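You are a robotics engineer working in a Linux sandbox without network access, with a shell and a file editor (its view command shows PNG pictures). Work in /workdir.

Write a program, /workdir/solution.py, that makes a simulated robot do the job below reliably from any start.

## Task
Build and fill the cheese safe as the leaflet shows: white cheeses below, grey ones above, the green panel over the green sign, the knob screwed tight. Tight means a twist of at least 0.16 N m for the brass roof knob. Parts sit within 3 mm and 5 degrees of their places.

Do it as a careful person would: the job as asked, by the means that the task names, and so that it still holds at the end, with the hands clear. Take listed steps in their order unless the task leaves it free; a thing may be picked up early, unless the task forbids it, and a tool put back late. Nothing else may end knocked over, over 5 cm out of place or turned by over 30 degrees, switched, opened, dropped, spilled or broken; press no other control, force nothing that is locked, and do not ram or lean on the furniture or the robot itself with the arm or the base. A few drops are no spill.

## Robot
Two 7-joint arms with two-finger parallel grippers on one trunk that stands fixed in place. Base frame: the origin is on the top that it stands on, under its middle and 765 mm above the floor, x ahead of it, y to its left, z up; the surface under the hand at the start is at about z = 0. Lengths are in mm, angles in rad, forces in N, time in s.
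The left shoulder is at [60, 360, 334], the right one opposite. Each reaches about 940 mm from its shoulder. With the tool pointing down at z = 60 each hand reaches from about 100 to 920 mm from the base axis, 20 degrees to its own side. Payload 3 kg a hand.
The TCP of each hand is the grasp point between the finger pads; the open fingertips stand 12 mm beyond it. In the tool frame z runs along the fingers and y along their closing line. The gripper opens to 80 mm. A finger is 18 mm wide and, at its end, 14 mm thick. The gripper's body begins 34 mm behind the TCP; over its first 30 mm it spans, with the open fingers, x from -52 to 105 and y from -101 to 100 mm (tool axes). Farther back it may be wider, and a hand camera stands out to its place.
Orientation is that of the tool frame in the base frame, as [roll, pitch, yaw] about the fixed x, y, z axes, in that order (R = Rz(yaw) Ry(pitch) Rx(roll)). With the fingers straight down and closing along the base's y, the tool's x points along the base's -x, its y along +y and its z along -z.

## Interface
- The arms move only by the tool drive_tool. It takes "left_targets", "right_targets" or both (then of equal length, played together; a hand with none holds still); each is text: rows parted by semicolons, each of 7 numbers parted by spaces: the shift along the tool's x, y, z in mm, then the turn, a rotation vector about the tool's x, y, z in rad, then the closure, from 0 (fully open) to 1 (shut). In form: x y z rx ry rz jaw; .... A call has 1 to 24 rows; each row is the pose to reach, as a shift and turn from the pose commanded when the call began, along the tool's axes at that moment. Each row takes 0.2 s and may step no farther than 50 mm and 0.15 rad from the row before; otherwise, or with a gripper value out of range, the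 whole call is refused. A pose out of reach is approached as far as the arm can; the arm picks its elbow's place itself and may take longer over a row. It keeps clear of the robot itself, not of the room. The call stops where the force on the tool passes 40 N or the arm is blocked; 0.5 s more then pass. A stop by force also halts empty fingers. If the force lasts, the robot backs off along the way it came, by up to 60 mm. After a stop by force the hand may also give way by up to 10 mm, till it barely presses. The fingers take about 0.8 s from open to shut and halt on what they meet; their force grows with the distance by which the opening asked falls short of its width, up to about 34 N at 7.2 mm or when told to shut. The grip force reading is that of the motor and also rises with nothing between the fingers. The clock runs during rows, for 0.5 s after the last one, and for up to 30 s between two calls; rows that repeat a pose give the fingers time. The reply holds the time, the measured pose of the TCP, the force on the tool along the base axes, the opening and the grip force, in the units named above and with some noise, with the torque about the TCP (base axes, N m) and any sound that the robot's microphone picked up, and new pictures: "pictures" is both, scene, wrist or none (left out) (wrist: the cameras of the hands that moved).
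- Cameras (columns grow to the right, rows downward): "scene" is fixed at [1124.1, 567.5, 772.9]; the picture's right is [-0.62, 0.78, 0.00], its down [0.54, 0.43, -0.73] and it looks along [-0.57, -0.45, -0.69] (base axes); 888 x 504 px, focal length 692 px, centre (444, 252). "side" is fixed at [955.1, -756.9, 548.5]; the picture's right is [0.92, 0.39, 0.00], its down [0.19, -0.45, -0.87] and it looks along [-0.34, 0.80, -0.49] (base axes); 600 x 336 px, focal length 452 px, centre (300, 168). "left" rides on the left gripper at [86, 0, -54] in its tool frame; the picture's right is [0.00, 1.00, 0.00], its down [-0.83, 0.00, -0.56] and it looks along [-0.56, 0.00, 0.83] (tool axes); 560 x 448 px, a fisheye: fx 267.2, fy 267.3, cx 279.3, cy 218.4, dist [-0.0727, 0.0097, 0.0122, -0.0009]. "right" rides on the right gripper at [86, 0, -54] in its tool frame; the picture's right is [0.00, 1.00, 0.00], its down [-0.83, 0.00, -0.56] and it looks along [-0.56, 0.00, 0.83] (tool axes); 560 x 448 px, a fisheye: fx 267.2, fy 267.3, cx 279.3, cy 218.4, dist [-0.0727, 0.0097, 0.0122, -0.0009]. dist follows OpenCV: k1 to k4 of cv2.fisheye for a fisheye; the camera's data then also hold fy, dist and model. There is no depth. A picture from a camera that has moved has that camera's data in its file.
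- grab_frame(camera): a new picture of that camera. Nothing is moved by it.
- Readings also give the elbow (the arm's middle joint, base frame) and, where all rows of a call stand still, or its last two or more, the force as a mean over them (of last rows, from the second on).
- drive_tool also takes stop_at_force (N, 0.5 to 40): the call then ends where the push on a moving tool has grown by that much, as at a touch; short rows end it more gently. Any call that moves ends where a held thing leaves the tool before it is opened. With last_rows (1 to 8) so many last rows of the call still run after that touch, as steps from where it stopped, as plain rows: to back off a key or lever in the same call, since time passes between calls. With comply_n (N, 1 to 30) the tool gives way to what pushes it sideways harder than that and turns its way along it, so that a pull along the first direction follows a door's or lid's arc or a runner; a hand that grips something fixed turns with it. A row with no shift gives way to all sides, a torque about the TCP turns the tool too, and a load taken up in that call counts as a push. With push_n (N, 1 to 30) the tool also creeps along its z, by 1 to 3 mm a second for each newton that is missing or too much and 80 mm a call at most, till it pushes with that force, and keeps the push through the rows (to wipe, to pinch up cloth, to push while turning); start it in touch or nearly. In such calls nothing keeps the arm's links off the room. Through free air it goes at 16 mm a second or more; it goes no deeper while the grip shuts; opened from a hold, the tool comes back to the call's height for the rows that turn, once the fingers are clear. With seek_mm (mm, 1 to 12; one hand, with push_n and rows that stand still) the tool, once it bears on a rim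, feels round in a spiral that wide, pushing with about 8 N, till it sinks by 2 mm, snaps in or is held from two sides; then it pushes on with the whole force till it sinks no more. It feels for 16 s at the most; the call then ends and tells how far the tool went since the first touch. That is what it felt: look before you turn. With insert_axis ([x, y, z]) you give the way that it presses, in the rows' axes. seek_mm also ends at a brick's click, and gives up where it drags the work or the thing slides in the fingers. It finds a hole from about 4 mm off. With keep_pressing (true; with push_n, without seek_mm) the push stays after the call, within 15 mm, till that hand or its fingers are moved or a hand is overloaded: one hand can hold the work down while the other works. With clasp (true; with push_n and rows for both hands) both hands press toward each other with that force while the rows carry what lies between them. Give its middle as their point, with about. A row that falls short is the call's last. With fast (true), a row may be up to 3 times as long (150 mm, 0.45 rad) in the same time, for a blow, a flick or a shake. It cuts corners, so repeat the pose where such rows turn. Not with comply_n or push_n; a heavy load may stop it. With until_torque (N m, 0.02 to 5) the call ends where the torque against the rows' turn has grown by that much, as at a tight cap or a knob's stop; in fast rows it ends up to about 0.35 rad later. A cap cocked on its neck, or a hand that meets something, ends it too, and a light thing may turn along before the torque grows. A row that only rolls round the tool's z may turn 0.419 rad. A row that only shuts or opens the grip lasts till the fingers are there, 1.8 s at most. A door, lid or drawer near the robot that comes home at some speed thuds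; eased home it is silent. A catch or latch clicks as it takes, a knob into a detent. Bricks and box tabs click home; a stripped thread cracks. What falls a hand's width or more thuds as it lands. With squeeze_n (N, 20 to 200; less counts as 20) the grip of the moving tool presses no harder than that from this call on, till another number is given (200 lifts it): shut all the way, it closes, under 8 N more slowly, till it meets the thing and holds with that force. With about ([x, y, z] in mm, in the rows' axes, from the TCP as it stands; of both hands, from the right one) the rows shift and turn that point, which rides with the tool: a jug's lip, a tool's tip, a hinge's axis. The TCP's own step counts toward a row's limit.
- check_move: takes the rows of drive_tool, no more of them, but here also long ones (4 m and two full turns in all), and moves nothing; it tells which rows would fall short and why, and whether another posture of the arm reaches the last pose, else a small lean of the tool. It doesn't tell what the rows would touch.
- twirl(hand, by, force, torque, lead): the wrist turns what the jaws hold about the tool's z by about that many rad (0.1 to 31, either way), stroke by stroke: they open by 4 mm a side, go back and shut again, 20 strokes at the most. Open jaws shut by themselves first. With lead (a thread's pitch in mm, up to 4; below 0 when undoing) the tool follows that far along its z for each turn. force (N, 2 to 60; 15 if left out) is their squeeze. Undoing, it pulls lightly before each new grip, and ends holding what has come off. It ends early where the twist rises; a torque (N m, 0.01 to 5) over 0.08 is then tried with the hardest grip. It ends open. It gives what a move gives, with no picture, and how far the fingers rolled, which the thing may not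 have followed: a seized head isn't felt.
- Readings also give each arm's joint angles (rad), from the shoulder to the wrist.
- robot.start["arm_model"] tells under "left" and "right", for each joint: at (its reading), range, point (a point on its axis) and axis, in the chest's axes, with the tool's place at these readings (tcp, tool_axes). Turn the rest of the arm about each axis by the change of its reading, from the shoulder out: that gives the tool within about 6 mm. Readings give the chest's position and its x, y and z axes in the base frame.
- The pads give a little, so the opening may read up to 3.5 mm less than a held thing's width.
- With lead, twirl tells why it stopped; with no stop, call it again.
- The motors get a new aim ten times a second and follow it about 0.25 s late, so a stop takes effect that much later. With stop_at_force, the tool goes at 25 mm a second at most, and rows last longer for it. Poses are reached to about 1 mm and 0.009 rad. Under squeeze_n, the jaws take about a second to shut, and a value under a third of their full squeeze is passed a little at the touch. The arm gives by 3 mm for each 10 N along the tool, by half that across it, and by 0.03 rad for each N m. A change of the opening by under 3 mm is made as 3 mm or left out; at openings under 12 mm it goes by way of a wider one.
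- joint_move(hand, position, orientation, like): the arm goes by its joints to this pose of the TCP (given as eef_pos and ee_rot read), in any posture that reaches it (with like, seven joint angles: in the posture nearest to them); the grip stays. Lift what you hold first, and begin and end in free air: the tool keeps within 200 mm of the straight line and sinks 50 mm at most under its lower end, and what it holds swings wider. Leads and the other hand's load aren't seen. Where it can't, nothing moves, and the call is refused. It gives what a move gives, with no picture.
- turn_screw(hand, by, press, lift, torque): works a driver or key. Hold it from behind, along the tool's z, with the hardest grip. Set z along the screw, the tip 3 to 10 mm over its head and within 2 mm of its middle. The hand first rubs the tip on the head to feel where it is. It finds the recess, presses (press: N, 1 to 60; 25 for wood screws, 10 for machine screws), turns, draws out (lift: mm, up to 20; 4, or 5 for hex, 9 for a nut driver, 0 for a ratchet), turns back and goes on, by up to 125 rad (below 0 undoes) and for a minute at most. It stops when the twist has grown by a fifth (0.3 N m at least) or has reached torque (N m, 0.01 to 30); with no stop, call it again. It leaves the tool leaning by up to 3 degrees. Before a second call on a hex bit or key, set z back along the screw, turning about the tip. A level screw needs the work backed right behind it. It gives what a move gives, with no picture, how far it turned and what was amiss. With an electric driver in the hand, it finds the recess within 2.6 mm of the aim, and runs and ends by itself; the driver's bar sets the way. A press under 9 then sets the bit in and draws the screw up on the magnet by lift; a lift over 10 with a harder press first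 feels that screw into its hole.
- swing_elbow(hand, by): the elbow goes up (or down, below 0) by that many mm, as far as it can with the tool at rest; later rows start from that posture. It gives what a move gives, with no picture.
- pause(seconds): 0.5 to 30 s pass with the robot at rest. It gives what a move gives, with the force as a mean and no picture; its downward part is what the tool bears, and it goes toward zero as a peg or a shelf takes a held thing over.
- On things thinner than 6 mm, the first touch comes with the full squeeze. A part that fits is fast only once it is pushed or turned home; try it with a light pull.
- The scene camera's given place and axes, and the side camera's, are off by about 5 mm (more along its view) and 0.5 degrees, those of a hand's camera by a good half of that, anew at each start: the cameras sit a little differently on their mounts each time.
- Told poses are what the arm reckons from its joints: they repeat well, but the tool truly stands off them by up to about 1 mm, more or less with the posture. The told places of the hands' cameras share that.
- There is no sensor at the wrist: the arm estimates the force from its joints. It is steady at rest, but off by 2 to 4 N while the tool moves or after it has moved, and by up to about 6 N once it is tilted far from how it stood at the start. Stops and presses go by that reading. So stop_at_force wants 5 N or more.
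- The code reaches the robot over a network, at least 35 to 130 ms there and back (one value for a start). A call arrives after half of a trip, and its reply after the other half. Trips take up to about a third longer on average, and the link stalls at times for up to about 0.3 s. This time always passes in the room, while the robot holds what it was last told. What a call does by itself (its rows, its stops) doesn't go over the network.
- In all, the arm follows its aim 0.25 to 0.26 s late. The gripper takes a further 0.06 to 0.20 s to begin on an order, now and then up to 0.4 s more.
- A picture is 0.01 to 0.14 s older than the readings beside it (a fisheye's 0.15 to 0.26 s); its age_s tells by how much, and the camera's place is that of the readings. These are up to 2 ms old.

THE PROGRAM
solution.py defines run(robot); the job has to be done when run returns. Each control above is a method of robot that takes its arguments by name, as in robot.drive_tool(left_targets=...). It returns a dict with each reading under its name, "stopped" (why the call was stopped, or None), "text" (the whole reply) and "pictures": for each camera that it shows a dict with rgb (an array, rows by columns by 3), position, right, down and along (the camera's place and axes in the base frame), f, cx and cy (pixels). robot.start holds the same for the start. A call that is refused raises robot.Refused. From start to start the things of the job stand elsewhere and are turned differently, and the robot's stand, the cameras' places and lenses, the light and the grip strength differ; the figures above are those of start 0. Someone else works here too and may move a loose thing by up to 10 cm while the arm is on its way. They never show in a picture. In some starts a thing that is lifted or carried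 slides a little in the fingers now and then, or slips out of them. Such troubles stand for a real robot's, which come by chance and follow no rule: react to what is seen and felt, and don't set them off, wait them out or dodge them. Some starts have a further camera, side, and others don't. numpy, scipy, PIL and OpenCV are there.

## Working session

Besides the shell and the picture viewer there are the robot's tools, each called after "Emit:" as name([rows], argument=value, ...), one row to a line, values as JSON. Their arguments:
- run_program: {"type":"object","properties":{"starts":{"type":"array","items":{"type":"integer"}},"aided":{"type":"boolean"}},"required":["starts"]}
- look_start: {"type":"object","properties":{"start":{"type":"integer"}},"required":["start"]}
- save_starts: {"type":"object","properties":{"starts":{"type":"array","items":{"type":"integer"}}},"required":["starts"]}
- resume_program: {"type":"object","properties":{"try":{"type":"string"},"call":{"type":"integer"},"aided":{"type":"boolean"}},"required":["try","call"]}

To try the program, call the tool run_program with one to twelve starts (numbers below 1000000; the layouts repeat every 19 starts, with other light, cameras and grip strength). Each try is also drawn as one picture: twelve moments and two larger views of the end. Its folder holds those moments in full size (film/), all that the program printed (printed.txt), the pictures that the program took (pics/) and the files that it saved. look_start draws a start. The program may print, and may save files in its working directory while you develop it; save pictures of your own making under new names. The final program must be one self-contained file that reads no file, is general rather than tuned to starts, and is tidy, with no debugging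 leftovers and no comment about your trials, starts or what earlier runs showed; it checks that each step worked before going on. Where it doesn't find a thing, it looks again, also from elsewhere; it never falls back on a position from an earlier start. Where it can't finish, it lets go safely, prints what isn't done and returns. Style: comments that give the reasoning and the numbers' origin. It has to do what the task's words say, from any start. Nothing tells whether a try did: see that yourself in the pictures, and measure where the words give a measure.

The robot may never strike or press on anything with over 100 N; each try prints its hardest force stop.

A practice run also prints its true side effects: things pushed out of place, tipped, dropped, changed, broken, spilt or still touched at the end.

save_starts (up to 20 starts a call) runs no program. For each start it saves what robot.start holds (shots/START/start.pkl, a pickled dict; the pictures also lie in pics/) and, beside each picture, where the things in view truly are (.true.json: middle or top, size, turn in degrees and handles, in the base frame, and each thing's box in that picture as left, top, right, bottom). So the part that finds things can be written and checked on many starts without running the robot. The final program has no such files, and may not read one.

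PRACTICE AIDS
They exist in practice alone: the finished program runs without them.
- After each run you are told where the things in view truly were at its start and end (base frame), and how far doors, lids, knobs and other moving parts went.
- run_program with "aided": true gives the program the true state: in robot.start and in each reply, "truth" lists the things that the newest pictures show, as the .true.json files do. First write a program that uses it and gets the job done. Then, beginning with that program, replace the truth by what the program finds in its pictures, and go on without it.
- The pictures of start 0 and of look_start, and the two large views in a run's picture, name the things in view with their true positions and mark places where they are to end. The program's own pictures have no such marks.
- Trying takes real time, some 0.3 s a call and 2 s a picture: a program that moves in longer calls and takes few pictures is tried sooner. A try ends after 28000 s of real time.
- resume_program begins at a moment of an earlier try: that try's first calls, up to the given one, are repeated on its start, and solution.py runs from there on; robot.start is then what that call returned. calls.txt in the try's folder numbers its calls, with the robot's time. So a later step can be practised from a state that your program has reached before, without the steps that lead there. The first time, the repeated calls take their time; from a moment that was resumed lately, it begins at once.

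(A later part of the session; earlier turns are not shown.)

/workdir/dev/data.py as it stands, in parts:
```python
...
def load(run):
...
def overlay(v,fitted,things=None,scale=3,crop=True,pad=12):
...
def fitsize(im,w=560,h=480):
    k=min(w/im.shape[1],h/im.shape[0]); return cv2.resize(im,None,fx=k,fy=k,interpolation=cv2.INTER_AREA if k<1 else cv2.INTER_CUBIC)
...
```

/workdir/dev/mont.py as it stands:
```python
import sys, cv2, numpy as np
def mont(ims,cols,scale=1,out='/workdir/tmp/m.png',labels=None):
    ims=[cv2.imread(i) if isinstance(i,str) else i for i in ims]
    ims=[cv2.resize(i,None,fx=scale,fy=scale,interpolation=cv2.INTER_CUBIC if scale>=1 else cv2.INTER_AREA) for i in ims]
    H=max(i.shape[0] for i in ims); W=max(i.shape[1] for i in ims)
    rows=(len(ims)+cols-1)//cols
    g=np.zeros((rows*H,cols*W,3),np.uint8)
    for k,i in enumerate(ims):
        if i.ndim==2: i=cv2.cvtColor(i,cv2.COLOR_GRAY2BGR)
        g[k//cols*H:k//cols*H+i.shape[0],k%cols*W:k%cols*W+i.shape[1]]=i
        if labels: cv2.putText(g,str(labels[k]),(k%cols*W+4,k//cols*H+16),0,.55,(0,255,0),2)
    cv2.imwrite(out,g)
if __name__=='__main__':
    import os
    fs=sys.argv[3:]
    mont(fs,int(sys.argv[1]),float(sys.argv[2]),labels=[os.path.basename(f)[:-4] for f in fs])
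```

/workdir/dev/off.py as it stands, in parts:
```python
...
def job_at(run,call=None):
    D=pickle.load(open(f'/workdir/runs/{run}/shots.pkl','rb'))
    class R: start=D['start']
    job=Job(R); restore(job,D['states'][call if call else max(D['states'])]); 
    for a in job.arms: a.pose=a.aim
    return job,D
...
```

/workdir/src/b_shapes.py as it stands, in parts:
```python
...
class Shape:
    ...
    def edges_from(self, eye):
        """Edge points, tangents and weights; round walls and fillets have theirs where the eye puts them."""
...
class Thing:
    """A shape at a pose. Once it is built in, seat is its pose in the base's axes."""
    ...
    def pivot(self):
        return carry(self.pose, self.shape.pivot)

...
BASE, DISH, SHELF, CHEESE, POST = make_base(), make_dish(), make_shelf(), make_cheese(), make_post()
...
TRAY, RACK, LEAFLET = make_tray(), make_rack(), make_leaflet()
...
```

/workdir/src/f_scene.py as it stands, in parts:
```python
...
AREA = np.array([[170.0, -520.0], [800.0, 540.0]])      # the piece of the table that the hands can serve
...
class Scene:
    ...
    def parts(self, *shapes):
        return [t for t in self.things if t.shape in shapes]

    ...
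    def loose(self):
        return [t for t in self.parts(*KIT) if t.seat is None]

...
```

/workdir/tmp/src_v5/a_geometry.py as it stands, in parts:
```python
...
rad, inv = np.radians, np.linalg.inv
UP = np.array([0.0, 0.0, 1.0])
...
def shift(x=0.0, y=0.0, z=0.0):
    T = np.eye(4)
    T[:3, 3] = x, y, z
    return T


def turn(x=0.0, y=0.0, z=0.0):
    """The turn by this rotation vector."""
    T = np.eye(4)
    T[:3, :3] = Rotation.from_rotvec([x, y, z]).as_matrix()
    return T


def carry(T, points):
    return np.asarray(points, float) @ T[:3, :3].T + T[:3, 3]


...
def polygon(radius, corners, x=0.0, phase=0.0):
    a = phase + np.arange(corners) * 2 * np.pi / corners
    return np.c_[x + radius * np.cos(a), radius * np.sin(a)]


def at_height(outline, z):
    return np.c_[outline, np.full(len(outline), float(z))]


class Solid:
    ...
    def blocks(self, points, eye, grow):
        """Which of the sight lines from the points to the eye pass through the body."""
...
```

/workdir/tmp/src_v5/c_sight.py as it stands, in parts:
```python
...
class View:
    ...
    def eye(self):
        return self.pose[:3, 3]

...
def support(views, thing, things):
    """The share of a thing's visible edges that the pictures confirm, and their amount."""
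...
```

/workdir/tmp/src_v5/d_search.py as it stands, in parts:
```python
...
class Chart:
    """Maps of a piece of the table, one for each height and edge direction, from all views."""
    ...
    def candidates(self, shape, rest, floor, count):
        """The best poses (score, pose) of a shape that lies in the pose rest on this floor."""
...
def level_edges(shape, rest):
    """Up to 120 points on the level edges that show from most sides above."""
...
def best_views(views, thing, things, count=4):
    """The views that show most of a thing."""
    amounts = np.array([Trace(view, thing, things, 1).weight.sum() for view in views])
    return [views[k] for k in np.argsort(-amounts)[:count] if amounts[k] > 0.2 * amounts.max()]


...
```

```bash
cd /workdir && cat dev/off.py dev/t_dev.py dev/guard.py dev/lg.sh
```

```text
exec(open('/workdir/dev/data.py').read())
_show=show
exec(open('/workdir/dev/guard.py').read()); exec(open('/workdir/dev/t_dev.py').read())
def job_at(run,call=None):
    D=pickle.load(open(f'/workdir/runs/{run}/shots.pkl','rb'))
    class R: start=D['start']
    job=Job(R); restore(job,D['states'][call if call else max(D['states'])]); 
    for a in job.arms: a.pose=a.aim
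    return job,D
def layout(n):
    """a Job with the true things of layout n"""
    st=pickle.load(open(f'/workdir/shots/{n}/start.pkl','rb'))
    class R: start=st
    job=Job(R); T={}
    for f in glob.glob(f'/workdir/shots/{n}/pics/*.true.json'):
        for t in json.load(open(f))['things']: T[(t['name'],tuple(t['centre']))]=t
    for (name,c),t in T.items():
        k=name.split()[-1]; sh=SHAPES[k]; th=Thing(sh,shift(*c)@turn(z=rad(t['yaw']))@shift(z=-t['size'][2]/2))
        if k=='cheese': th.name='white cheese' if 'white' in name else 'grey cheese'
        if k=='panel': th.name='green panel' if 'green' in name else 'plain panel'
        job.scene.things.append(th)
    sc=job.scene; sc.base=sc.parts(BASE)[0]
    P=sc.parts(POST); m=np.mean([p.pose[:3,3] for p in P],0)
    rack=Thing(RACK,shift(m[0],m[1],0)@turn(z=yaw_of(sc.parts(PANEL)[0].pose)-np.pi/2)@shift(y=40)); sc.things+=[rack,Thing(TRAY,shift(m[0]-14,rack.pose[1,3]-607)@turn(z=-0.02))]
    L=pickle.load(open('/workdir/tmp/leaf.pkl','rb')); l,k=L.get(n,(shift(355,55),L[4][1]))
    sc.things+=[Thing(LEAFLET,l),Thing(KNOB,k)]
    return job
_C={}
def shot(run,n):
    """view n of a run (with the mounts of that time) and the things as they were believed before it was used"""
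    if run not in _C: _C[run]=load(run)
    V,_,D=_C[run]; s=[s for s in D['shots'] if s['n']==n][0]
    return [v for v in V if v.n==n][0],things_of(s['state'])
def crop(v,box,scale=4):
    x0,y0,x1,y1=box; return cv2.resize(v.rgb[y0:y1,x0:x1,::-1].astype(np.uint8),None,fx=scale,fy=scale,interpolation=cv2.INTER_CUBIC)
def measure(groups,build,par,freepar,sig=(2.5,1.5,1,.8,.8),parsd=3):
    """groups: list of (views, pose, leeway, other things). Joint fit of dims and poses."""
    par=dict(par); th=[Thing(build(par),g[1].copy()) for g in groups]; m=len(freepar)
    n=m+6*len(th); stiff=1/np.concatenate([np.full(m,parsd*1.)]+[g[2] for g in groups])**2; moved=np.zeros(n)
    for sigma in sig:
      for it in range(3):
        sh=build(par); N=np.diag(stiff); b=-stiff*moved; alt=[]
        for k in freepar:
            for e in (1e-3,-1e-3):
                s2=build({**par,k:par[k]+e})
                if len(s2.points)==len(sh.points): break
            alt.append((s2,e))
        for gi,(t,g) in enumerate(zip(th,groups)):
            t.shape=sh
            for v in g[0]:
                tr=Trace(v,t,[t]+list(g[3]),np.ceil(2.5*sigma+2))
                if not len(tr.local): continue
                way,tot,P,uv=tr.pull(sigma); G=tr.gradient(P,uv)
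                eye=carry(inv(t.pose),v.eye); allp=sh.edges_from(eye)[0]
                idx=np.argmin(np.linalg.norm(tr.local[:,None]-allp[None],axis=2),1); J=np.zeros((len(way),n))
                for k,(s2,e) in enumerate(alt):
                    a2=s2.edges_from(eye)[0]
                    if len(a2)==len(allp): J[:,k]=(((a2-allp)[idx]/e)@t.pose[:3,:3].T*G).sum(1)
                o=m+6*gi; R=t.pose[:3,:3]; J[:,o:o+6]=np.c_[G@R,np.cross(P-t.pose[:3,3],G)@R]
                w=tr.weight*tot/(tot+.15)/max(sigma,1)**2
                N+=J.T@(J*w[:,None]); b+=J.T@(way*w)
        s=np.linalg.solve(N,b); moved+=s
        for k,nm in enumerate(freepar): par[nm]+=s[k]
        for gi,t in enumerate(th): q=s[m+6*gi:m+6*gi+6]; t.pose=t.pose@shift(*q[:3])@turn(*q[3:])
    sd=np.sqrt(np.diag(np.linalg.inv(N)))[:m]
    print({k:'%.2f+-%.2f'%(par[k],e) for k,e in zip(freepar,sd)})
    for t,g in zip(th,groups): t.shape=build(par); print('   ',show(t.pose),'%.2f'%support(g[0],t,[t]+list(g[3]))[0])
    return par,th
def flat(T,z): return shift(T[0,3],T[1,3],z)@turn(z=yaw_of(T))
def fk(start,name,q):
    m=start['arm_model'][name]; M=np.eye(4); P=[]; A=[]
    for p,a,d in zip(m['point'],m['axis'],np.array(q)-m['at']):
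        P.append(carry(M,p)+[0,0,334]); A.append(M[:3,:3]@a); M=M@shift(*p)@turn(*unit(a)*d)@shift(*-np.array(p))
    return np.array(P),np.array(A)
def swivel(sh,e,w):
    n=unit(w-sh); up=unit(UP-n*n[2]); d=unit((e-sh)-n*((e-sh)@n)); return np.degrees(np.arctan2(np.cross(up,d)@n,up@d))
import json
G=None
def log(*a): print(*a,flush=True)
def show(T): return '%s yaw %.1f tilt %.1f'%(T[:3,3].round(1),np.degrees(yaw_of(T)),np.degrees(tilt_of(T)))
def delta(A,B): return '%s %s'%((B[:3,3]-A[:3,3]).round(1),np.degrees(rotvec(B@inv(A))).round(1))
SHAPES={s.name:s for s in (BASE,DISH,SHELF,CHEESE,POST,PANEL,ROOF,KNOB,RACK,TRAY,LEAFLET)}
def state(job):
    T=job.scene.things
    return dict(things=[(t.shape.name,t.name,t.pose,t.seat) for t in T],flat=[t.flat for t in T],wood=job.scene.wood,done=[s.done for s in job.steps],
                mounts={a.name:a.mount for a in job.arms},arms={a.name:(a.aim,a.jaw) for a in job.arms},n=G._n,unsure=job.unsure,surveys=job.surveys,chances=job.chances,
                taken={a.name:a.origin for a in job.arms},held={a.name:(T.index(a.held),a.in_hand,a.width) for a in job.arms if a.held})
def restore(job,st):
    for k,(sh,name,pose,seat) in enumerate(st['things']):
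        t=Thing(SHAPES[sh],pose); t.name=name; t.seat=seat; job.scene.things.append(t); t.flat=st['flat'][k] if 'flat' in st else seat is None
    if job.scene.parts(BASE): job.scene.base=job.scene.parts(BASE)[0]
    job.scene.wood=st['wood']; job.unsure=st.get('unsure',False); job.surveys=st.get('surveys',1); job.chances=st.get('chances',0)
    for s,k in zip(job.steps,st['done']): s.done=k is not None and k is not False
    for a in job.arms:
        a.mount=st['mounts'][a.name]; a.aim,a.jaw=st['arms'][a.name]
        if a.name in st.get('held',{}): k,a.in_hand,a.width=st['held'][a.name]; a.held=job.scene.things[k]; a.held.hold=inv(a.in_hand); a.origin=st.get('taken',{}).get(a.name)
def run(robot):
    global G
    import sys
    real=sys.stdout; sys.stdout=open('log.txt','w',buffering=1)
    try: last=run2(robot)
    finally:
        sys.stdout.close(); sys.stdout=real
        print(open('log.txt').read()[-json.load(open('/workdir/tmp/cfg.json')).get('echo',0)-len(LAST[0]):])
LAST=['']
def run2(robot):
    global G
    cfg=json.load(open('/workdir/tmp/cfg.json'))
    G=Guard(robot,cfg.get('budget',1100)); states={}
    start=robot.start
    if cfg.get('resume'):
        D=pickle.load(open('/workdir/runs/%s/shots.pkl'%cfg['resume'][0],'rb')); start=D['start']
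        G.start={**start,**{k:v for k,v in robot.start.items() if k!='pictures'}}
    job=Job(G); look=Arm.view; tally=[]
    def spy(arm):
        v=look(arm); G.shots[-1]['state']=state(job); return v
    Arm.view=spy
    def marked(name):
        f=getattr(Job,name)
        def g(self,*a):
            states[G._n]=state(job); log('===',name,*[x.name for x in a],'call',G._n,'t %.0f real %.0f'%(G.last['clock'],time.time()-G.t0))
            try: return f(self,*a)
            except Trouble as e: tally.append('%s@%d'%(e,G._n)); raise
        setattr(Job,name,g)
    marked('advance'); marked('take_stock')
    try:
        if cfg.get('resume'): G._n=cfg['resume'][1]; restore(job,D['states'][G._n])
        if cfg.get('pre'): exec(cfg['pre'],{**globals(),**locals()})
        for k,step in enumerate(job.steps[:cfg.get('steps',99)]):
            if not step.done and not job.do(step): break
        job.finish()
    except Budget as e: log('BUDGET','call',G._n)
    finally:
        pickle.dump(dict(shots=G.shots,start=start,states=states,mounts={a.name:a.mount for a in job.arms}),open('shots.pkl','wb'))
        LAST[0]=('done %d/16 real %.0f calls %d %s'%(sum(s.done for s in job.steps),time.time()-G.t0,G._n,tally))[:500]+'\n'; print(LAST[0],end='')
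import pickle, time, os
np.set_printoptions(precision=2, suppress=True, linewidth=170)
class Budget(BaseException): pass
class Guard:
    """dev only: call budget + log"""
    def __init__(s,robot,limit): s._r=robot; s._n=0; s._limit=limit; s.start=robot.start; s.Refused=robot.Refused; s.shots=[]; s.t0=time.time(); s.last=robot.start
    def __getattr__(s,k):
        f=getattr(s._r,k)
        def g(**kw):
            s._n+=1
            if s._n>s._limit: raise Budget()
            r=f(**kw); s.last=r
            for c,p in (r.get('pictures') or {}).items(): s.shots.append(dict(n=s._n,cam=c,pic=p,read={a:b for a,b in r.items() if a!='pictures'}))
            return r
        return g
#!/bin/bash
# lg.sh run from_call to_call
awk -v a=$2 -v b=$3 '/^===/{for(i=1;i<=NF;i++) if($i=="call") c=$(i+1)} c>=a && c<=b' $(ls /workdir/runs/$1/log.txt /workdir/runs/$1/printed.txt 2>/dev/null | head -1) | grep -v "^      elbow\|^      joints" | sed 's/stopped in row \([0-9]*\) ([a-z]* hand): the force on the tool changed by as much as was asked.*short/touch r\1 short/; s/  */ /g; s/\[ /[/g; s/ \]/]/g' | cut -c1-${4:-170}
```

```bash
cd /workdir && cat dev/data.py | head -60; bash dev/lg.sh 034_start66 140 260 | head -90
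```

```text
import sys,glob,pickle,time,json,os
sys.path.insert(0,'/workdir/dev')
for f in sorted(glob.glob('/workdir/src/*.py')): exec(compile(open(f).read(),f,'exec'),globals())
from mont import mont
np.set_printoptions(precision=2, suppress=True, linewidth=170)
def toolpose(r,h):
    T=shift(*r[h+'_eef_pos']); T[:3,:3]=Rotation.from_euler('xyz',r[h+'_ee_rot']).as_matrix(); return T
def load(run):
    D=pickle.load(open(f'/workdir/runs/{run}/shots.pkl','rb')); st=D['start']
    mount={h:inv(toolpose(st,h))@camera_pose(st['pictures'][h]) for h in('left','right')}
    if 'mounts' in D: mount=D['mounts']
    V=[]
    for s in D['shots']:
        h=s['cam']
        if h not in mount: continue
        T=toolpose(s['read'],h); v=View(s['pic'],h,T@mount[h]); v.tool=T; v.n=s['n']
        v.blockers=[(HAND[:2],T)]+[(FINGER,T@F) for F in finger_poses(s['read'][h+'_opening'])]
        V.append(v)
    n=int(run.split('start')[1].split('_')[0])%19
    p=f'/workdir/shots/{n}/pics/000_scene.true.json'
    truth=json.load(open(p))['things'] if os.path.exists(p) else []
    return V,truth,D
def overlay(v,fitted,things=None,scale=3,crop=True,pad=12):
    im=cv2.resize(v.rgb[...,::-1].astype(np.uint8),None,fx=scale,fy=scale,interpolation=cv2.INTER_CUBIC); U=[]
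    for t in fitted:
        tr=Trace(v,t,list(things or [])+[x for x in fitted if x not in (things or [])],4)
        if not len(tr.local): continue
        w=tr.pull(0.9)[1]; U.append(tr.uv)
        for uv,k in zip(tr.uv,w):
            cv2.circle(im,tuple(np.round(((uv+.5)*scale-.5)*16).astype(int)),16,(0,255,0) if k>.3 else (255,0,255),-1,cv2.LINE_AA,4)
    if crop and U:
        U=np.vstack(U); a=np.maximum(U.min(0)-pad,0).astype(int)*scale; b=(U.max(0)+pad).astype(int)*scale
        im=im[a[1]:b[1],a[0]:b[0]]
    return im
def fitsize(im,w=560,h=480):
    k=min(w/im.shape[1],h/im.shape[0]); return cv2.resize(im,None,fx=k,fy=k,interpolation=cv2.INTER_AREA if k<1 else cv2.INTER_CUBIC)
def show(T): return '%s yaw %.1f tilt %.1f'%(T[:3,3],np.degrees(yaw_of(T)),np.degrees(tilt_of(T)))
SURVEYS=['007_start19','007_start20']+[f'008_start{k}' for k in range(21,30)]
SHAPES={s.name:s for s in (BASE,DISH,SHELF,CHEESE,POST,PANEL,ROOF,KNOB,RACK,TRAY,LEAFLET)}
def things_of(st):
    T=[]
    for sh,name,pose,seat in st['things']:
        t=Thing(SHAPES[sh],pose.copy()); t.name=name; t.seat=seat; T.append(t)
    return T
def near(T,shape,v): 
    return min([t for t in T if t.shape is shape],key=lambda t:np.linalg.norm(t.pivot-v.tool[:3,3]))
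=== advance grey cheese call 142 t 320 real 528
plan grey cheese for seat left [554.7 245.7 8.] yaw 0.1 tilt 0.0 hand] yaw -104.9 tilt 45.0 open 56 cost 6.7
 look 0.66 [-0.6 -0.5 -0.] [-0. 0. 0.]
 look 0.58 [-0. -0.1 -0.] [-0. -0. 0.]
 between 0.49 [-0.1 -0.2 0.] [-0.2 0.4 0.]
 grip 38.2 17.8 [-1.8 0.7 -1.6]
 held 0.69 [-0.2 0.7 0.] [0. 0. 0.] 
 stop: stopped in row 10 (left hand): the held thing left the tool; the commanded pose is now the measured one short [14.8 93.3 0.2] [28.4 -0.9 -82.4] F [-2.3 2.4 -1.2] T
grey cheese: the grey cheese slipped out of the fingers; looking again.
=== take_stock call 151 t 341 real 562
 tried [0.41]
 found cheese [776.3 -570.7 0.] yaw -0.0 tilt 0.0 0.94
=== advance grey cheese call 170 t 373 real 608
plan grey cheese for seat right [776.3 -570.7 0.] yaw -0.0 tilt 0.0 hand 9.5] yaw 15.0 tilt 0.0 open 56 cost 3.2
 look 0.39 [0.1 -3. -0.] [-0. -0. 0.]
grey cheese: the grey cheese is not where it was; looking again.
=== take_stock call 174 t 388 real 624
=== advance grey cheese call 190 t 418 real 666
plan grey cheese for seat right [769.7 -570.2 2.6] yaw -0.0 tilt 12.6 hand .5] yaw -45.5 tilt 4.7 open 56 cost 3.0
 look 0.58 [-0.3 0.4 -0.] [0. -0.1 -0.]
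 look 0.47 [0.1 -1.7 -4.4] [1.1 10.6 -0.4]
 between 0.51 [0.6 -1.1 0.] [1. -0.1 -0.]
 grip 0.0 19.4 [-0.5 -1.4 -0.3]
grey cheese: the fingers did not close on the grey cheese; looking again.
=== take_stock call 199 t 442 real 692
=== advance grey cheese call 214 t 470 real 733
plan grey cheese for seat right [761.7 -564. -4.4] yaw -1.9 tilt 23.6 hand .2] yaw 148.1 tilt 6.4 open 56 cost 5.8
 look 0.22 [-2.5 2.1 -0.] [-0.1 -0. 0.]
grey cheese: the grey cheese is not where it was; looking again.
=== take_stock call 217 t 488 real 751
=== advance grey cheese call 235 t 520 real 790
plan grey cheese for seat right [756.1 -561.1 -4.5] yaw -2.0 tilt 24.7 hand .9] yaw -31.9 tilt 5.3 open 56 cost 13.7
 look 0.60 [-0.2 -1. 0.] [0.1 0.3 -0.]
 look 0.67 [-0.5 -2. -1.2] [-1.6 1.1 -0.]
 between 0.49 [-3. 1.7 0.1] [-0.8 1.1 -0.]
 grip 0.0 5.9 [0. -0.7 -0.3]
grey cheese: the fingers did not close on the grey cheese; looking again.
=== take_stock call 244 t 543 real 812
```

```bash
cd /workdir && cat > tmp/b1.py <<'E'
exec(open('dev/off.py').read())
job,D=job_at('034_start66',170)
V,_,D=load('034_start66')
print([(v.n,v.name) for v in V if 151<v.n<=215])
vs=[v for v in V if 151<v.n<=170]
ph=[t for t in job.scene.things if t.shape is CHEESE and t.pivot[1]<-500][0]
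ims=[]
for v in vs:
    s=support([v],ph,job.scene.things); print(v.n,v.eye.round(),s)
    if s[1]>2: ims.append(fitsize(overlay(v,[ph],job.scene.things,4,True,50),400,400))
for v in [v for v in V if 170<v.n<=174]: ims.append(fitsize(overlay(v,[ph],job.scene.things,4,True,80),400,400))
cv2.imwrite('tmp/b1.png',mont(ims,3))
E
python tmp/b1.py; cat dev/mont.py
```

```text
[(157, 'right'), (159, 'right'), (161, 'right'), (163, 'right'), (166, 'left'), (168, 'left'), (170, 'left'), (174, 'right'), (177, 'right'), (179, 'right'), (181, 'right'), (183, 'right'), (186, 'left'), (188, 'left'), (190, 'left'), (194, 'right'), (195, 'right'), (198, 'right'), (203, 'right'), (205, 'right'), (207, 'right'), (210, 'left'), (212, 'left'), (214, 'left')]
157 [530. -81. 380.] (0.0, 0.0)
159 [ 370. -120.  401.] (0.0, 0.0)
161 [ 400. -339.  351.] (0.0, 0.0)
163 [ 570. -340.  350.] (np.float64(0.7248002318766296), np.float64(24.63672012155275))
166 [570. 279. 370.] (0.0, 0.0)
168 [350. 321. 380.] (0.0, 0.0)
170 [470. 110. 370.] (0.0, 0.0)
import sys, cv2, numpy as np
def mont(ims,cols,scale=1,out='/workdir/tmp/m.png',labels=None):
    ims=[cv2.imread(i) if isinstance(i,str) else i for i in ims]
    ims=[cv2.resize(i,None,fx=scale,fy=scale,interpolation=cv2.INTER_CUBIC if scale>=1 else cv2.INTER_AREA) for i in ims]
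    H=max(i.shape[0] for i in ims); W=max(i.shape[1] for i in ims)
    rows=(len(ims)+cols-1)//cols
    g=np.zeros((rows*H,cols*W,3),np.uint8)
    for k,i in enumerate(ims):
        if i.ndim==2: i=cv2.cvtColor(i,cv2.COLOR_GRAY2BGR)
        g[k//cols*H:k//cols*H+i.shape[0],k%cols*W:k%cols*W+i.shape[1]]=i
        if labels: cv2.putText(g,str(labels[k]),(k%cols*W+4,k//cols*H+16),0,.55,(0,255,0),2)
    cv2.imwrite(out,g)
if __name__=='__main__':
    import os
    fs=sys.argv[3:]
    mont(fs,int(sys.argv[1]),float(sys.argv[2]),labels=[os.path.basename(f)[:-4] for f in fs])Traceback (most recent call last):
  File "/workdir/tmp/b1.py", line 12, in <module>
    cv2.imwrite('tmp/b1.png',mont(ims,3))
    ~~~~~~~~~~~^^^^^^^^^^^^^^^^^^^^^^^^^^
cv2.error: OpenCV(4.12.0) /io/opencv/modules/imgcodecs/src/loadsave.cpp:1146: error: (-215:Assertion failed) !_img.empty() in function 'imwrite'
```

View /workdir/tmp/m.png

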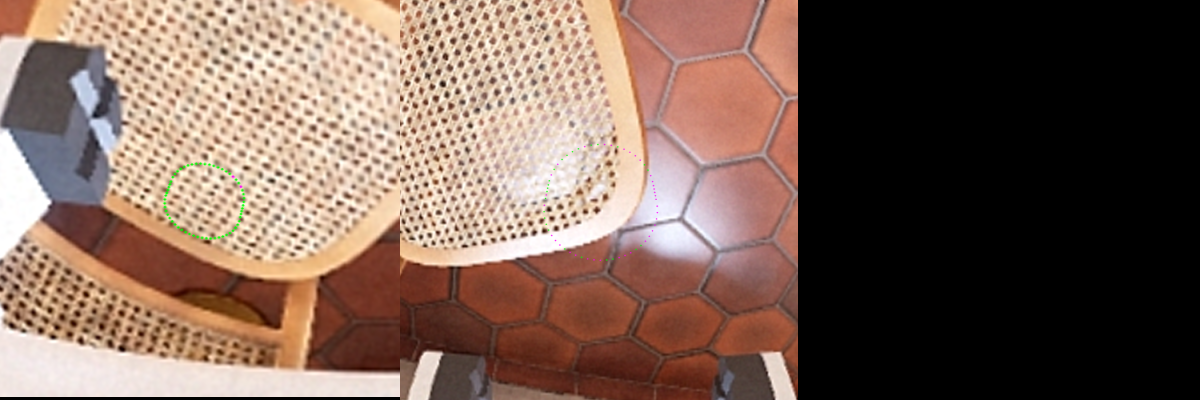

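```bash
cd /workdir && cat > tmp/b2.py <<'E'
exec(open('dev/off.py').read())
def beside(views,thing,things,d=6):
    out=[]
    for dx,dy in polygon(d,3,phase=0.4):
        g=Thing(thing.shape,shift(dx,dy)@thing.pose)
        out.append(support(views,g,[t for t in things if t is not thing]+[g])[0])
    return np.mean(out)
import collections
R=collections.defaultdict(list)
for run in sorted(glob.glob('runs/034_start*')):
    run=os.path.basename(run)
    V,_,D=load(run); calls=sorted(D['states']); job,_=job_at(run,calls[1]); sc=job.scene
    vs=[v for v in V if v.n<=calls[1]][:7]
    for t in sc.loose():
        b=best_views(vs,t,sc.things)
        R[t.shape.name].append((support(b,t,sc.things)[0],beside(b,t,sc.things)))
for k,v in R.items():
    v=np.array(v); print(k,'share',np.percentile(v[:,0],[0,50,100]),'beside',np.percentile(v[:,1],[0,50,100]),'ratio',np.percentile(v[:,1]/v[:,0],[0,50,100]))
job,D=job_at('034_start66',170); V,_,D=load('034_start66'); vs=[v for v in V if 151<v.n<=170]; sc=job.scene
ph=[t for t in sc.things if t.shape is CHEESE and t.pivot[1]<-500][0]; b=best_views(vs,ph,sc.things)
print('phantom',support(b,ph,sc.things),beside(b,ph,sc.things))
sc.things.remove(ph)
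rest=shift(z=20)@turn(y=np.pi/2)@shift(*-CHEESE.pivot)
print(level_edges(CHEESE,rest)[0].round(1))
for lo,hi in ((151,170),(174,190),(199,214)):
    vs=[v for v in V if lo<v.n<=hi]
    ch=Chart(vs,AREA[0]-80,AREA[1]+80,sc.parts(LEAFLET))
    for s,p in ch.candidates(CHEESE,rest,0,12): print('%.2f'%s,carry(p,CHEESE.pivot).round(),end='; ')
    print()
E
python tmp/b2.py
```

```text
post share [0.52 0.72 0.78] beside [0.32 0.37 0.4 ] ratio [0.47 0.52 0.62]
panel share [0.61 0.68 0.77] beside [0.28 0.35 0.42] ratio [0.4  0.51 0.61]
roof share [0.72 0.77 0.8 ] beside [0.22 0.25 0.31] ratio [0.29 0.33 0.39]
shelf share [0.67 0.72 0.75] beside [0.26 0.27 0.34] ratio [0.36 0.4  0.45]
dish share [0.62 0.69 0.75] beside [0.31 0.4  0.42] ratio [0.45 0.56 0.62]
knob share [0.58 0.67 0.71] beside [0.22 0.23 0.27] ratio [0.32 0.36 0.43]
cheese share [0.58 0.8  0.91] beside [0.22 0.26 0.31] ratio [0.25 0.35 0.48]
phantom (np.float64(0.7248002318766296), np.float64(24.63672012155275)) 0.6230661698448395
[[ -5.4 -20.1  20.4]]
0.69 [ 810. -426.   20.]; 0.69 [110. 258.  20.]; 0.69 [374. 472.  20.]; 0.68 [144. 280.  20.]; 0.68 [ 432. -374.   20.]; 0.68 [ 432. -378.   20.]; 0.68 [394. 478.  20.]; 0.67 [116. 274.  20.]; 0.67 [290. 112.  20.]; 0.67 [288. 108.  20.]; 0.67 [ 756. -526.   20.]; 0.67 [ 760. -526.   20.]; 
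0.72 [ 210. -296.   20.]; 0.72 [ 210. -300.   20.]; 0.68 [ 434. -372.   20.]; 0.68 [ 234. -352.   20.]; 0.68 [ 234. -348.   20.]; 0.68 [ 226. -336.   20.]; 0.68 [ 226. -332.   20.]; 0.68 [ 180. -564.   20.]; 0.66 [ 238. -362.   20.]; 0.65 [272. 564.  20.]; 0.65 [ 252. -388.   20.]; 0.65 [ 252. -392.   20.]; 
0.75 [ 526. -154.   20.]; 0.75 [ 528. -150.   20.]; 0.72 [554. -86.  20.]; 0.70 [ 434. -376.   20.]; 0.70 [ 434. -380.   20.]; 0.70 [ 378. -194.   20.]; 0.70 [ 374. -194.   20.]; 0.69 [ 282. -344.   20.]; 0.69 [ 282. -340.   20.]; 0.68 [ 388. -550.   20.]; 0.68 [ 392. -552.   20.]; 0.67 [ 292. -370.   20.]; 
```

```bash
cd /workdir && cat > tmp/b3.py <<'E'
exec(open('dev/off.py').read())
def level_edges(shape, rest):
    local, tangents, weights = shape.edges_from(carry(inv(rest), 1000 * UP))
    points, tangents = carry(rest, local), tangents @ rest[:3, :3].T
    seen = np.zeros(len(points))
    for eye in carry(inv(rest), at_height(polygon(200, 6, phase=0.3), 500)):
        seen += ~np.any([solid.blocks(local, eye, -0.25) for solid in shape.solids], 0)
    sharp=np.arange(len(points))<len(shape.points)
    keep = np.nonzero(np.where(sharp,(seen >= 5) & (np.abs(tangents[:, 2]) < 0.05),np.abs(tangents[:,2])<TOL))[0]
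    keep = keep[np.unique(np.linspace(0, len(keep) - 1, 120).astype(int))]
    return points[keep], np.arctan2(tangents[keep, 1], tangents[keep, 0]), weights[keep] / weights[keep].sum()
job,D=job_at('034_start66',170); V,_,D=load('034_start66'); sc=job.scene
ph=[t for t in sc.things if t.shape is CHEESE and t.pivot[1]<-500][0]
sc.things.remove(ph)
rest=shift(z=20)@turn(y=np.pi/2)@shift(*-CHEESE.pivot)
for lo,hi in ((151,170),(174,190),(199,214)):
    vs=[v for v in V if lo<v.n<=hi]
    ch=Chart(vs,AREA[0]-80,AREA[1]+80,sc.parts(LEAFLET))
    for TOL in (0.3,0.5,0.8):
        C=ch.candidates(CHEESE,rest,0,200)
        r=[(k,round(float(s),2),carry(p,CHEESE.pivot).round(),round(np.degrees(np.arctan2(p[1,2],p[0,2])))) for k,(s,p) in enumerate(C) if np.linalg.norm(carry(p,CHEESE.pivot)[:2]-[514,122])<20]
        print(TOL,len(level_edges(CHEESE,rest)[0]),'top %.2f'%C[0][0],'10th %.2f'%C[10][0],r)
TOL=.5; print(level_edges(CHEESE,rest)[0].round(1))
E
python tmp/b3.py
```

```text
0.3 18 top 0.42 10th 0.35 [(0, 0.42, array([516., 122.,  20.]), 172)]
0.5 26 top 0.45 10th 0.33 [(0, 0.45, array([516., 122.,  20.]), 172)]
0.8 42 top 0.43 10th 0.31 [(0, 0.43, array([516., 122.,  20.]), 172)]
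0.3 18 top 0.41 10th 0.32 [(0, 0.41, array([516., 122.,  20.]), 172)]
0.5 26 top 0.44 10th 0.31 [(0, 0.44, array([516., 122.,  20.]), 172)]
0.8 42 top 0.41 10th 0.30 [(0, 0.41, array([516., 122.,  20.]), 172)]
0.3 18 top 0.41 10th 0.34 [(3, 0.38, array([516., 122.,  20.]), 172)]
0.5 26 top 0.41 10th 0.34 [(1, 0.41, array([516., 122.,  20.]), 172)]
0.8 42 top 0.41 10th 0.31 [(0, 0.41, array([516., 122.,  20.]), 172)]
[[ -5.4  20.1  20.4]
 [ -2.9  20.1  20.4]
 [ -0.4  20.1  20.4]
 [  2.1  20.1  20.4]
 [  4.6  20.1  20.4]
 [ -5.4 -20.1  20.4]
 [ -2.9 -20.1  20.4]
 [ -0.4 -20.1  20.4]
 [  2.1 -20.1  20.4]
 [  4.6 -20.1  20.4]
 [-11.    6.6  34.4]
 [-11.    4.8  35.2]
 [-11.    2.9  35.6]
 [-11.    1.   35.9]
 [-11.   -1.   35.9]
 [-11.   -2.9  35.6]
 [-11.   -4.8  35.2]
 [-11.   -6.6  34.4]
 [ 11.    6.6  34.4]
 [ 11.    4.8  35.2]
 [ 11.    2.9  35.6]
 [ 11.    1.   35.9]
 [ 11.   -1.   35.9]
 [ 11.   -2.9  35.6]
 [ 11.   -4.8  35.2]
 [ 11.   -6.6  34.4]]
```

```bash
cd /workdir && ls runs | awk -F_ '{print $1}' | sort | uniq -c | tail -15 | tr '\n' ';'; echo; for f in runs/02[4-9]*/log.txt runs/03*/log.txt; do awk -v f=$(basename $(dirname $f)) '/^=== advance/{p=$3" "$4; n++} /SLID/{print f, n, p, $0} /slipped out/{print f, n, "OUT", $0}' $f | sed 's/  */ /g' | cut -c1-110; done 2>/dev/null | head -90
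```

```text
      1 020;      6 021;      1 022;      1 023;     12 024;      1 025;      1 026;      1 027;      1 028;      1 029;      1 030;      1 031;     12 032;      2 033;     12 034;
025_start37 1 white cheese held 0.18 [0.3 0.1 4.9] [-0. 0. 0.] SLID 0.67
026_start37 3 grey cheese held 0.76 [-1.3 0.1 0.8] [-0. 0.1 0. ] SLID 0.76
026_start37 4 grey cheese held 0.69 [-1.3 -0.3 1. ] [-0. 0.1 0. ] SLID 0.75
032_start44 1 dish call held 0.61 [-0.1 -0.1 -0.8] [-0.1 -4.2 0.2] SLID 0.61
032_start44 2 dish call held 0.47 [0.4 0.1 1.5] [ 0.2 4.4 -0.1] SLID 0.51
032_start44 16 plain panel held 0.72 [ 0.4 -0. 2.9] [-0.1 -0.2 0. ] SLID 0.81
032_start44 17 green panel held 0.60 [-0.5 -0. 1.5] [-0. 0.5 -0. ] SLID 0.60
032_start45 2 white cheese held 0.74 [-0.7 -0.1 1.1] [ 0. 0. -0.] SLID 0.80
032_start45 3 white cheese held 0.75 [-1.3 -0.1 0.8] [-0. 0. 0.] SLID 0.77
032_start45 3 white cheese held 0.36 [-0.7 -0.1 2.9] [ 0. 0. -0.] SLID 0.78
032_start45 6 grey cheese held 0.60 [-1.8 -0. 1.2] [ 0. -0. 0.] SLID 0.66
032_start45 16 plain panel held 0.65 [-0. -0.1 5.3] [-0. 0.2 0.1] SLID 0.81
032_start46 5 grey cheese held 0.62 [-1.4 0. 0.9] [0. 0.1 0. ] SLID 0.65
032_start46 7 grey cheese held 0.72 [-0.5 -0. 1.3] [ 0. -2.9 0. ] SLID 0.73
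032_start46 15 green panel held 0.80 [-0.5 -0. 1.7] [0. 0.3 0.1] SLID 0.81
032_start48 6 grey cheese held 0.65 [-1.2 -0.1 0.7] [ 0. 0. -0.] SLID 0.72
032_start48 7 grey cheese held 0.71 [-1.4 0. 1. ] [-0. -0.1 -0. ] SLID 0.76
032_start48 15 green panel held 0.68 [-0.5 -0.1 2. ] [0. 0.2 0.2] SLID 0.69
032_start49 3 OUT white cheese: the white cheese slipped out of the fingers; looking again.
032_start49 4 white cheese held 0.75 [ 0.2 0.4 -0.1] [ 0.1 -1.9 0. ] SLID 0.76
032_start49 4 white cheese held 0.39 [0.2 0.1 3.8] [ 0. 0. -0.] SLID 0.82
032_start49 9 post call held 0.44 [-0.6 0.3 18.8] [-0. 0.3 0. ] SLID 0.54
032_start49 9 post call held 0.50 [-0.7 0.1 5.7] [ 0. 0.3 -0.1] SLID 0.79
032_start49 13 plain panel held 0.52 [ 0.1 -0.1 4.9] [-0.1 -9.2 0. ] SLID 0.69
032_start49 17 roof call held 0.55 [-0.1 -0. 1.7] [-0. -0.6 -0. ] SLID 0.81
032_start49 18 OUT done 16/16 real 1673 calls 416 ['the dish is not where it was@36', 'the white cheese slippe
032_start51 3 OUT white cheese: the white cheese slipped out of the fingers; looking again.
032_start51 6 grey cheese held 0.64 [-1.2 -0. 0.8] [0. 0.1 0. ] SLID 0.66
032_start51 15 plain panel held 0.68 [ 0.1 -0. 4.2] [ 0.2 0. -0.1] SLID 0.87
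032_start51 16 green panel held 0.58 [0.2 0.3 3.7] [ 0.2 -0.3 0.1] SLID 0.75
032_start51 18 OUT done 16/16 real 1746 calls 419 ['the white cheese slipped out of the fingers@83']
032_start53 1 dish call held 0.44 [ 0.5 -0. -2.4] [-0.3 -7.8 -0.1] SLID 0.45
032_start53 1 dish call held 0.42 [-0.1 0.5 1.9] [-0.3 5. -1.4] SLID 0.42
032_start55 1 dish call held 0.43 [-0. 0.1 6.4] [-0.1 -0.2 0.1] SLID 0.44
032_start55 1 dish call held 0.43 [-1.1 -0.1 -5.8] [-0.1 -1.2 -0.2] SLID 0.58
032_start55 10 post call held 0.46 [-0.8 0.4 12.4] [0.2 0.4 0. ] SLID 0.78
032_start55 13 plain panel held 0.58 [ 0.3 -0. 4.5] [-0.1 -0.1 0.1] SLID 0.71
032_start55 15 green panel held 0.67 [-0.4 -0.1 1.6] [-0.1 0.4 -0. ] SLID 0.67
032_start56 1 dish call held 0.46 [1. 0.1 1.4] [-0.1 0.4 0. ] SLID 0.49
032_start56 5 grey cheese held 0.60 [-1.7 0. 0.9] [ 0. 0.1 -0. ] SLID 0.63
032_start56 6 grey cheese held 0.70 [-1.5 0.1 0.9] [ 0. 0.1 -0. ] SLID 0.75
032_start56 15 green panel held 0.76 [-0.8 0. 1.6] [0.2 0.4 0.2] SLID 0.76
032_start61 5 grey cheese held 0.56 [-1.6 -0.1 1. ] [0. 0. 0.] SLID 0.57
032_start69 5 grey cheese held 0.46 [-1.5 0.4 1.1] [-0. -0.1 0. ] SLID 0.61
032_start69 6 grey cheese held 0.66 [ 1.5 0.2 -2.7] [ 0.3 1.2 -0.2] SLID 0.68
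032_start69 6 grey cheese held 0.61 [-1.9 0.2 2.8] [ 0. -0.9 0.3] SLID 0.74
032_start69 7 grey cheese held 0.69 [-1.2 0. 1. ] [ 0. 0.1 -0. ] SLID 0.76
032_start69 17 knob call held 0.64 [-2.2 0.2 1. ] [-0.1 2.1 0.1] SLID 0.64
032_start69 17 knob call held 0.53 [ 3.1 -0.1 -2.9] [ 0.1 -1.9 -0. ] SLID 0.57
034_start54 13 plain panel held 0.60 [-0.3 0.1 4.6] [ 0.1 0. -0. ] SLID 0.79
034_start57 2 white cheese held 0.76 [-0.1 0.4 -0.1] [-0. -2.2 -0. ] SLID 0.80
034_start57 5 grey cheese held 0.60 [-0.2 0.1 0.6] [-0.1 -2.9 -0. ] SLID 0.61
034_start62 6 OUT grey cheese: the grey cheese slipped out of the fingers; looking again.
034_start62 7 grey cheese held 0.57 [-1.2 -0.2 1.2] [-0. 0.1 -0. ] SLID 0.65
034_start62 14 plain panel held 0.72 [-0. -0.1 3.3] [ 0.1 -0. 0.1] SLID 0.82
034_start62 17 OUT done 16/16 real 1726 calls 386 ['the grey cheese slipped out of the fingers@138']
034_start66 3 OUT white cheese: the white cheese slipped out of the fingers; looking again.
034_start66 4 white cheese held 0.57 [-0.2 0.7 -0.1] [-0.1 -2.3 -0. ] SLID 0.61
034_start66 7 OUT grey cheese: the grey cheese slipped out of the fingers; looking again.
034_start66 16 OUT done 5/16 real 1040 calls 326 ['the white cheese slipped out of the fingers@73', 'the grey 
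034_start70 2 white cheese held 0.76 [ 1.2 0.4 -0.4] [ 0. -3. 0.] SLID 0.76
034_start70 7 grey cheese held 0.53 [ 1. -0.1 -1. ] [ 0.3 -1.9 0. ] SLID 0.56
034_start74 6 OUT shelf: the shelf slipped out of the fingers; looking again.
034_start74 17 green panel held 0.66 [-0.5 -0. 1.7] [-0. 0.3 0. ] SLID 0.67
034_start74 19 OUT done 16/16 real 1843 calls 405 ['the shelf is not where it was@101', 'the shelf slipped out
034_start83 6 grey cheese held 0.65 [-1.2 0.2 0.9] [0. 0.1 0. ] SLID 0.69
034_start83 12 plain panel held 0.64 [ 2.1 0.2 -3.3] [ 0.3 1.2 -0.2] SLID 0.66
034_start83 12 plain panel held 0.63 [ 0.1 -0.3 -3.6] [-0.2 -4.8 0.3] SLID 0.67
034_start83 12 plain panel held 0.45 [-1. 0.7 3. ] [ -0.1 -13.1 -0.3] SLID 0.66
034_start83 16 knob call held 0.64 [-0.6 -0.3 0.6] [-0.2 1.7 0. ] SLID 0.66
```

```bash
cd /workdir && ls runs/028_start42; bash dev/lg.sh 028_start42 0 2000 | tail -45; echo ------; grep -n "===" runs/034_start83/log.txt | sed -n 12,14p
```

```text
calls.txt
film
film.png
log.txt
pics
printed.txt
shots.pkl
solution.py
 grip 5.6 22.4 [1. 1.6 0.4]
 held 0.81 [-0.1 0.6 -0.] [0.3 0.1 -0.] 
 aside plain panel [474. 248. 8.] yaw 0.0 tilt 0.0
 held 0.81 [0. -0. -0.] [0. 0. 0.] 
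 stop: touch r4 short [0.2 0. 4.2] [0.1 -0.2 -0.2] F [0.4 0.5 1.] T [-0.1, 0.07, -0.08] 
 down: h 0.0 [0.4 0.5 1.]
 look 0.86 [-0. 0.3 0.] [-0. -0. -0.2]
=== round 6 call 262
plan plain panel None left [474. 248.3 8.] yaw -0.2 tilt 0.0 hand 5.5] yaw -0.2 tilt 0.0 open 22 cost 0.4
 look 0.86 [-0.1 -0.2 0.] [0. 0. -0.]
 look 0.84 [0.1 0.1 0.] [-0. -0. 0.]
 between 0.83 [0.1 -0.2 0.] [-0.2 0.2 -0.]
 grip 5.6 22.0 [1.4 1.3 0.3]
 held 0.81 [-0.3 0.6 -0.] [0.4 0.1 0.] 
 aside plain panel [474. 248. 8.] yaw 0.0 tilt 0.0
 held 0.82 [-0.1 -0. -0.] [0. 0.1 0.] 
 stop: touch r4 short [-0.3 -0.1 3.9] [-0.1 0.3 0.3] F [1.1 0.6 1.1] T [-0.06, 0.24, -0.07] 
 down: h 0.0 [1.1 0.6 1.1]
 look 0.87 [-0.4 0. 0.] [0. -0. 0.3]
=== round 7 call 279
plan plain panel None left [473.6 248. 8.] yaw 0.3 tilt 0.0 hand 95.5] yaw 0.3 tilt 0.0 open 22 cost 0.4
 look 0.88 [0.1 0.3 0.] [0. -0. 0.]
 look 0.85 [-0.1 0.1 0.] [-0. 0. -0.]
 between 0.81 [-0.1 0.1 0.] [-0.1 0. -0.]
 grip 5.6 21.9 [-0.2 0.8 -0.6]
 held 0.81 [0. 0.6 -0.] [0.3 0. 0.] 
 aside plain panel [474. 248. 8.] yaw 0.0 tilt 0.0
 held 0.81 [-0. 0. -0.] [0. 0. 0.] 
 stop: touch r4 short [0.2 0. 4.] [0.1 -0.2 -0.2] F [0.8 2.6 1.5] T [-0.32, 0.23, 0.03] 
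 down: h 0.0 [0.8 2.6 1.5]
 look 0.86 [0.4 -0.1 0.] [0. 0. -0.2]
=== round 8 call 294
plan plain panel None left [474.4 247.9 8.] yaw -0.2 tilt 0.0 hand 5.5] yaw -0.2 tilt 0.0 open 22 cost 0.4
 look 0.85 [-0.2 0.2 0.] [0. -0. 0.]
 look 0.83 [-0. 0.2 0.] [-0. 0. -0.]
 between 0.82 [-0.4 0.1 0.] [-0.1 0.3 0.]
 grip 5.6 21.9 [-0.8 1.9 2.1]
 held 0.83 [0.1 0.6 -0.] [0.2 0.1 0.] 
 aside plain panel [474. 248. 8.] yaw 0.0 tilt 0.0
 held 0.82 [0.1 -0. -0.] [0. 0. 0.] 
 stop: touch r3 short [-0.5 0.2 4.] [-0.2 0.1 -0.2] F [1.8 1. -0.5] T [-0.2, 0.23, -0.13] 
 down: h -0.1 [1.8 1. -0.5]
 look 0.31 [-2.3 -1.1 0.] [0. 0. -0.9]
TROUBLE the plain panel is not where it was
done 5/16 real 331 calls 311 []
------
205:=== advance plain panel call 220 t 508 real 876
224:=== advance plain panel call 242 t 559 real 946
254:=== advance plain panel call 280 t 637 real 1083
```

```bash
cd /workdir && grep -H "slipped out of the fingers;\|TROUBLE.*slipped" runs/*/log.txt runs/*/printed.txt 2>/dev/null | sed 's/runs\///; s/\/\(log\|printed\).txt//' | cut -c1-100 | sort -u; bash dev/lg.sh 034_start83 242 280
```

```text
021_start21:green panel: the green panel slipped out of the fingers; looking again.
021_start21:grey cheese: the grey cheese slipped out of the fingers; looking again.
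021_start28:grey cheese: the grey cheese slipped out of the fingers; looking again.
021_start28:white cheese: the white cheese slipped out of the fingers; looking again.
024_start38:white cheese: the white cheese slipped out of the fingers; looking again.
032_start49:white cheese: the white cheese slipped out of the fingers; looking again.
032_start51:white cheese: the white cheese slipped out of the fingers; looking again.
034_start62:grey cheese: the grey cheese slipped out of the fingers; looking again.
034_start66:grey cheese: the grey cheese slipped out of the fingers; looking again.
034_start66:white cheese: the white cheese slipped out of the fingers; looking again.
034_start74:shelf: the shelf slipped out of the fingers; looking again.
=== advance plain panel call 242 t 559 real 946
plan plain panel for seat left [522.8 411.6 8.] yaw 87.8 tilt 0.0 hand .5] yaw -92.2 tilt 0.0 open 22 cost 0.4
 look 0.74 [-0.2 0.1 -0.] [0. 0. -0.2]
 look 0.76 [0.1 0.1 -0.] [0. 0. 0.]
 between 0.68 [-0.5 -0.2 0.] [0.1 0.2 0.]
 grip 5.4 24.6 [0.7 2.1 1.5]
 held 0.64 [2.1 0.2 -3.3] [0.3 1.2 -0.2] SLID 0.66
 held 0.65 [-0.2 -0.1 -0.] [-0. -0.1 0.] 
 safe 0.67 [-0.4 0.4 0.3] [-0. 0.2 -0.1]
 held 0.76 [0.2 0. -0.] [-0. 0.1 -0.] 
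 safe 0.66 [0.3 0.1 0.2] [-0. -0. 0.]
 settled [-0.1 0.1 96.6] [-0.3 0.2 -0.]
 held 0.63 [0.1 -0.3 -3.6] [-0.2 -4.8 0.3] SLID 0.67
 down: h 96.0 [0.2 1.8 5.5]
 held 0.77 [0.1 -0. 0.] [-0. -0. 0.] 
 safe 0.65 [-0.2 -0.2 -0.2] [-0. 0. -0.]
 settled [0.2 0. 96.2] [-0.3 0.1 -0.2]
 held 0.53 [-0.7 -0.1 -0.] [0.3 -0. -0.1] 
 stop: touch r3 short [0.6 0.7 85.5] [-0.1 0.1 -0.2] F [2. 1. 1.1] T [-0.19, 0.21, 0.02] 
 down: h 89.5 [2. 1. 1.1]
 held 0.45 [-1. 0.7 3.] [-0.1 -13.1 -0.3] SLID 0.66
 safe 0.65 [0.3 0.4 0.3] [0. -0. -0.]
 settled [0.2 0.9 96.4] [0.3 0.2 0.1]
 held 0.74 [0.1 0.1 0.] [-0.2 -0. 0.] 
 stop: touch r4 short [-0.1 -0.5 6.5] [0.1 0.2 0.2] F [0.6 0. 3.1] T [-0.38, -0.05, 0.18] 
 down: h 1.8 [0.6 0. 3.1]
 safe 0.70 [0.2 -0.5 -0.5] [-0.1 -0.1 -0.]
 check 0.81 free 0.86 [0.1 4. 4.5] [1.8 -0.1 -0.1]
=== advance plain panel call 280 t 637 real 1083
plan plain panel for seat left [442.6 414.7 8.] yaw 87.7 tilt 0.0 hand .5] yaw -92.3 tilt 0.0 open 22 cost 1.1
 look 0.69 [-0. 0.4 -0.] [0. 0. -0.]
 look 0.60 [0.1 -0.3 -0.] [0. 0. -0.1]
 between 0.70 [-0.4 0.9 0.] [0.5 0.3 0.]
 grip 5.4 24.3 [0.2 0.3 3.2]
 held 0.69 [-0. 0.4 -0.] [0.3 0.1 -0.] 
 held 0.81 [-0. -0. -0.] [-0.3 0.1 -0.] 
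 safe 0.68 [-0.2 -0.1 -0.2] [0. 0. -0.2]
 held 0.81 [-0. -0. -0.] [-0. 0. 0.] 
 safe 0.67 [-0.2 0.2 -0.1] [0. -0. 0.]
 settled [0. 0.2 96.9] [0. 0.2 -0.]
 held 0.80 [0. 0. -0.] [-0.1 0. -0.] 
 stop: touch r7 short [1. -0.5 4.2] [-0. -0.1 -0.] F [1.9 1.6 1.6] T [-0.4, 0.17, 0.22] 
 down: h 0.4 [1.9 1.6 1.6]
 safe 0.66 [0.3 -0.3 0.2] [0. 0. 0.]
 check 0.79 free 0.80 [2.2 -0.6 2.7] [-0.3 -0.4 -0.1]
```

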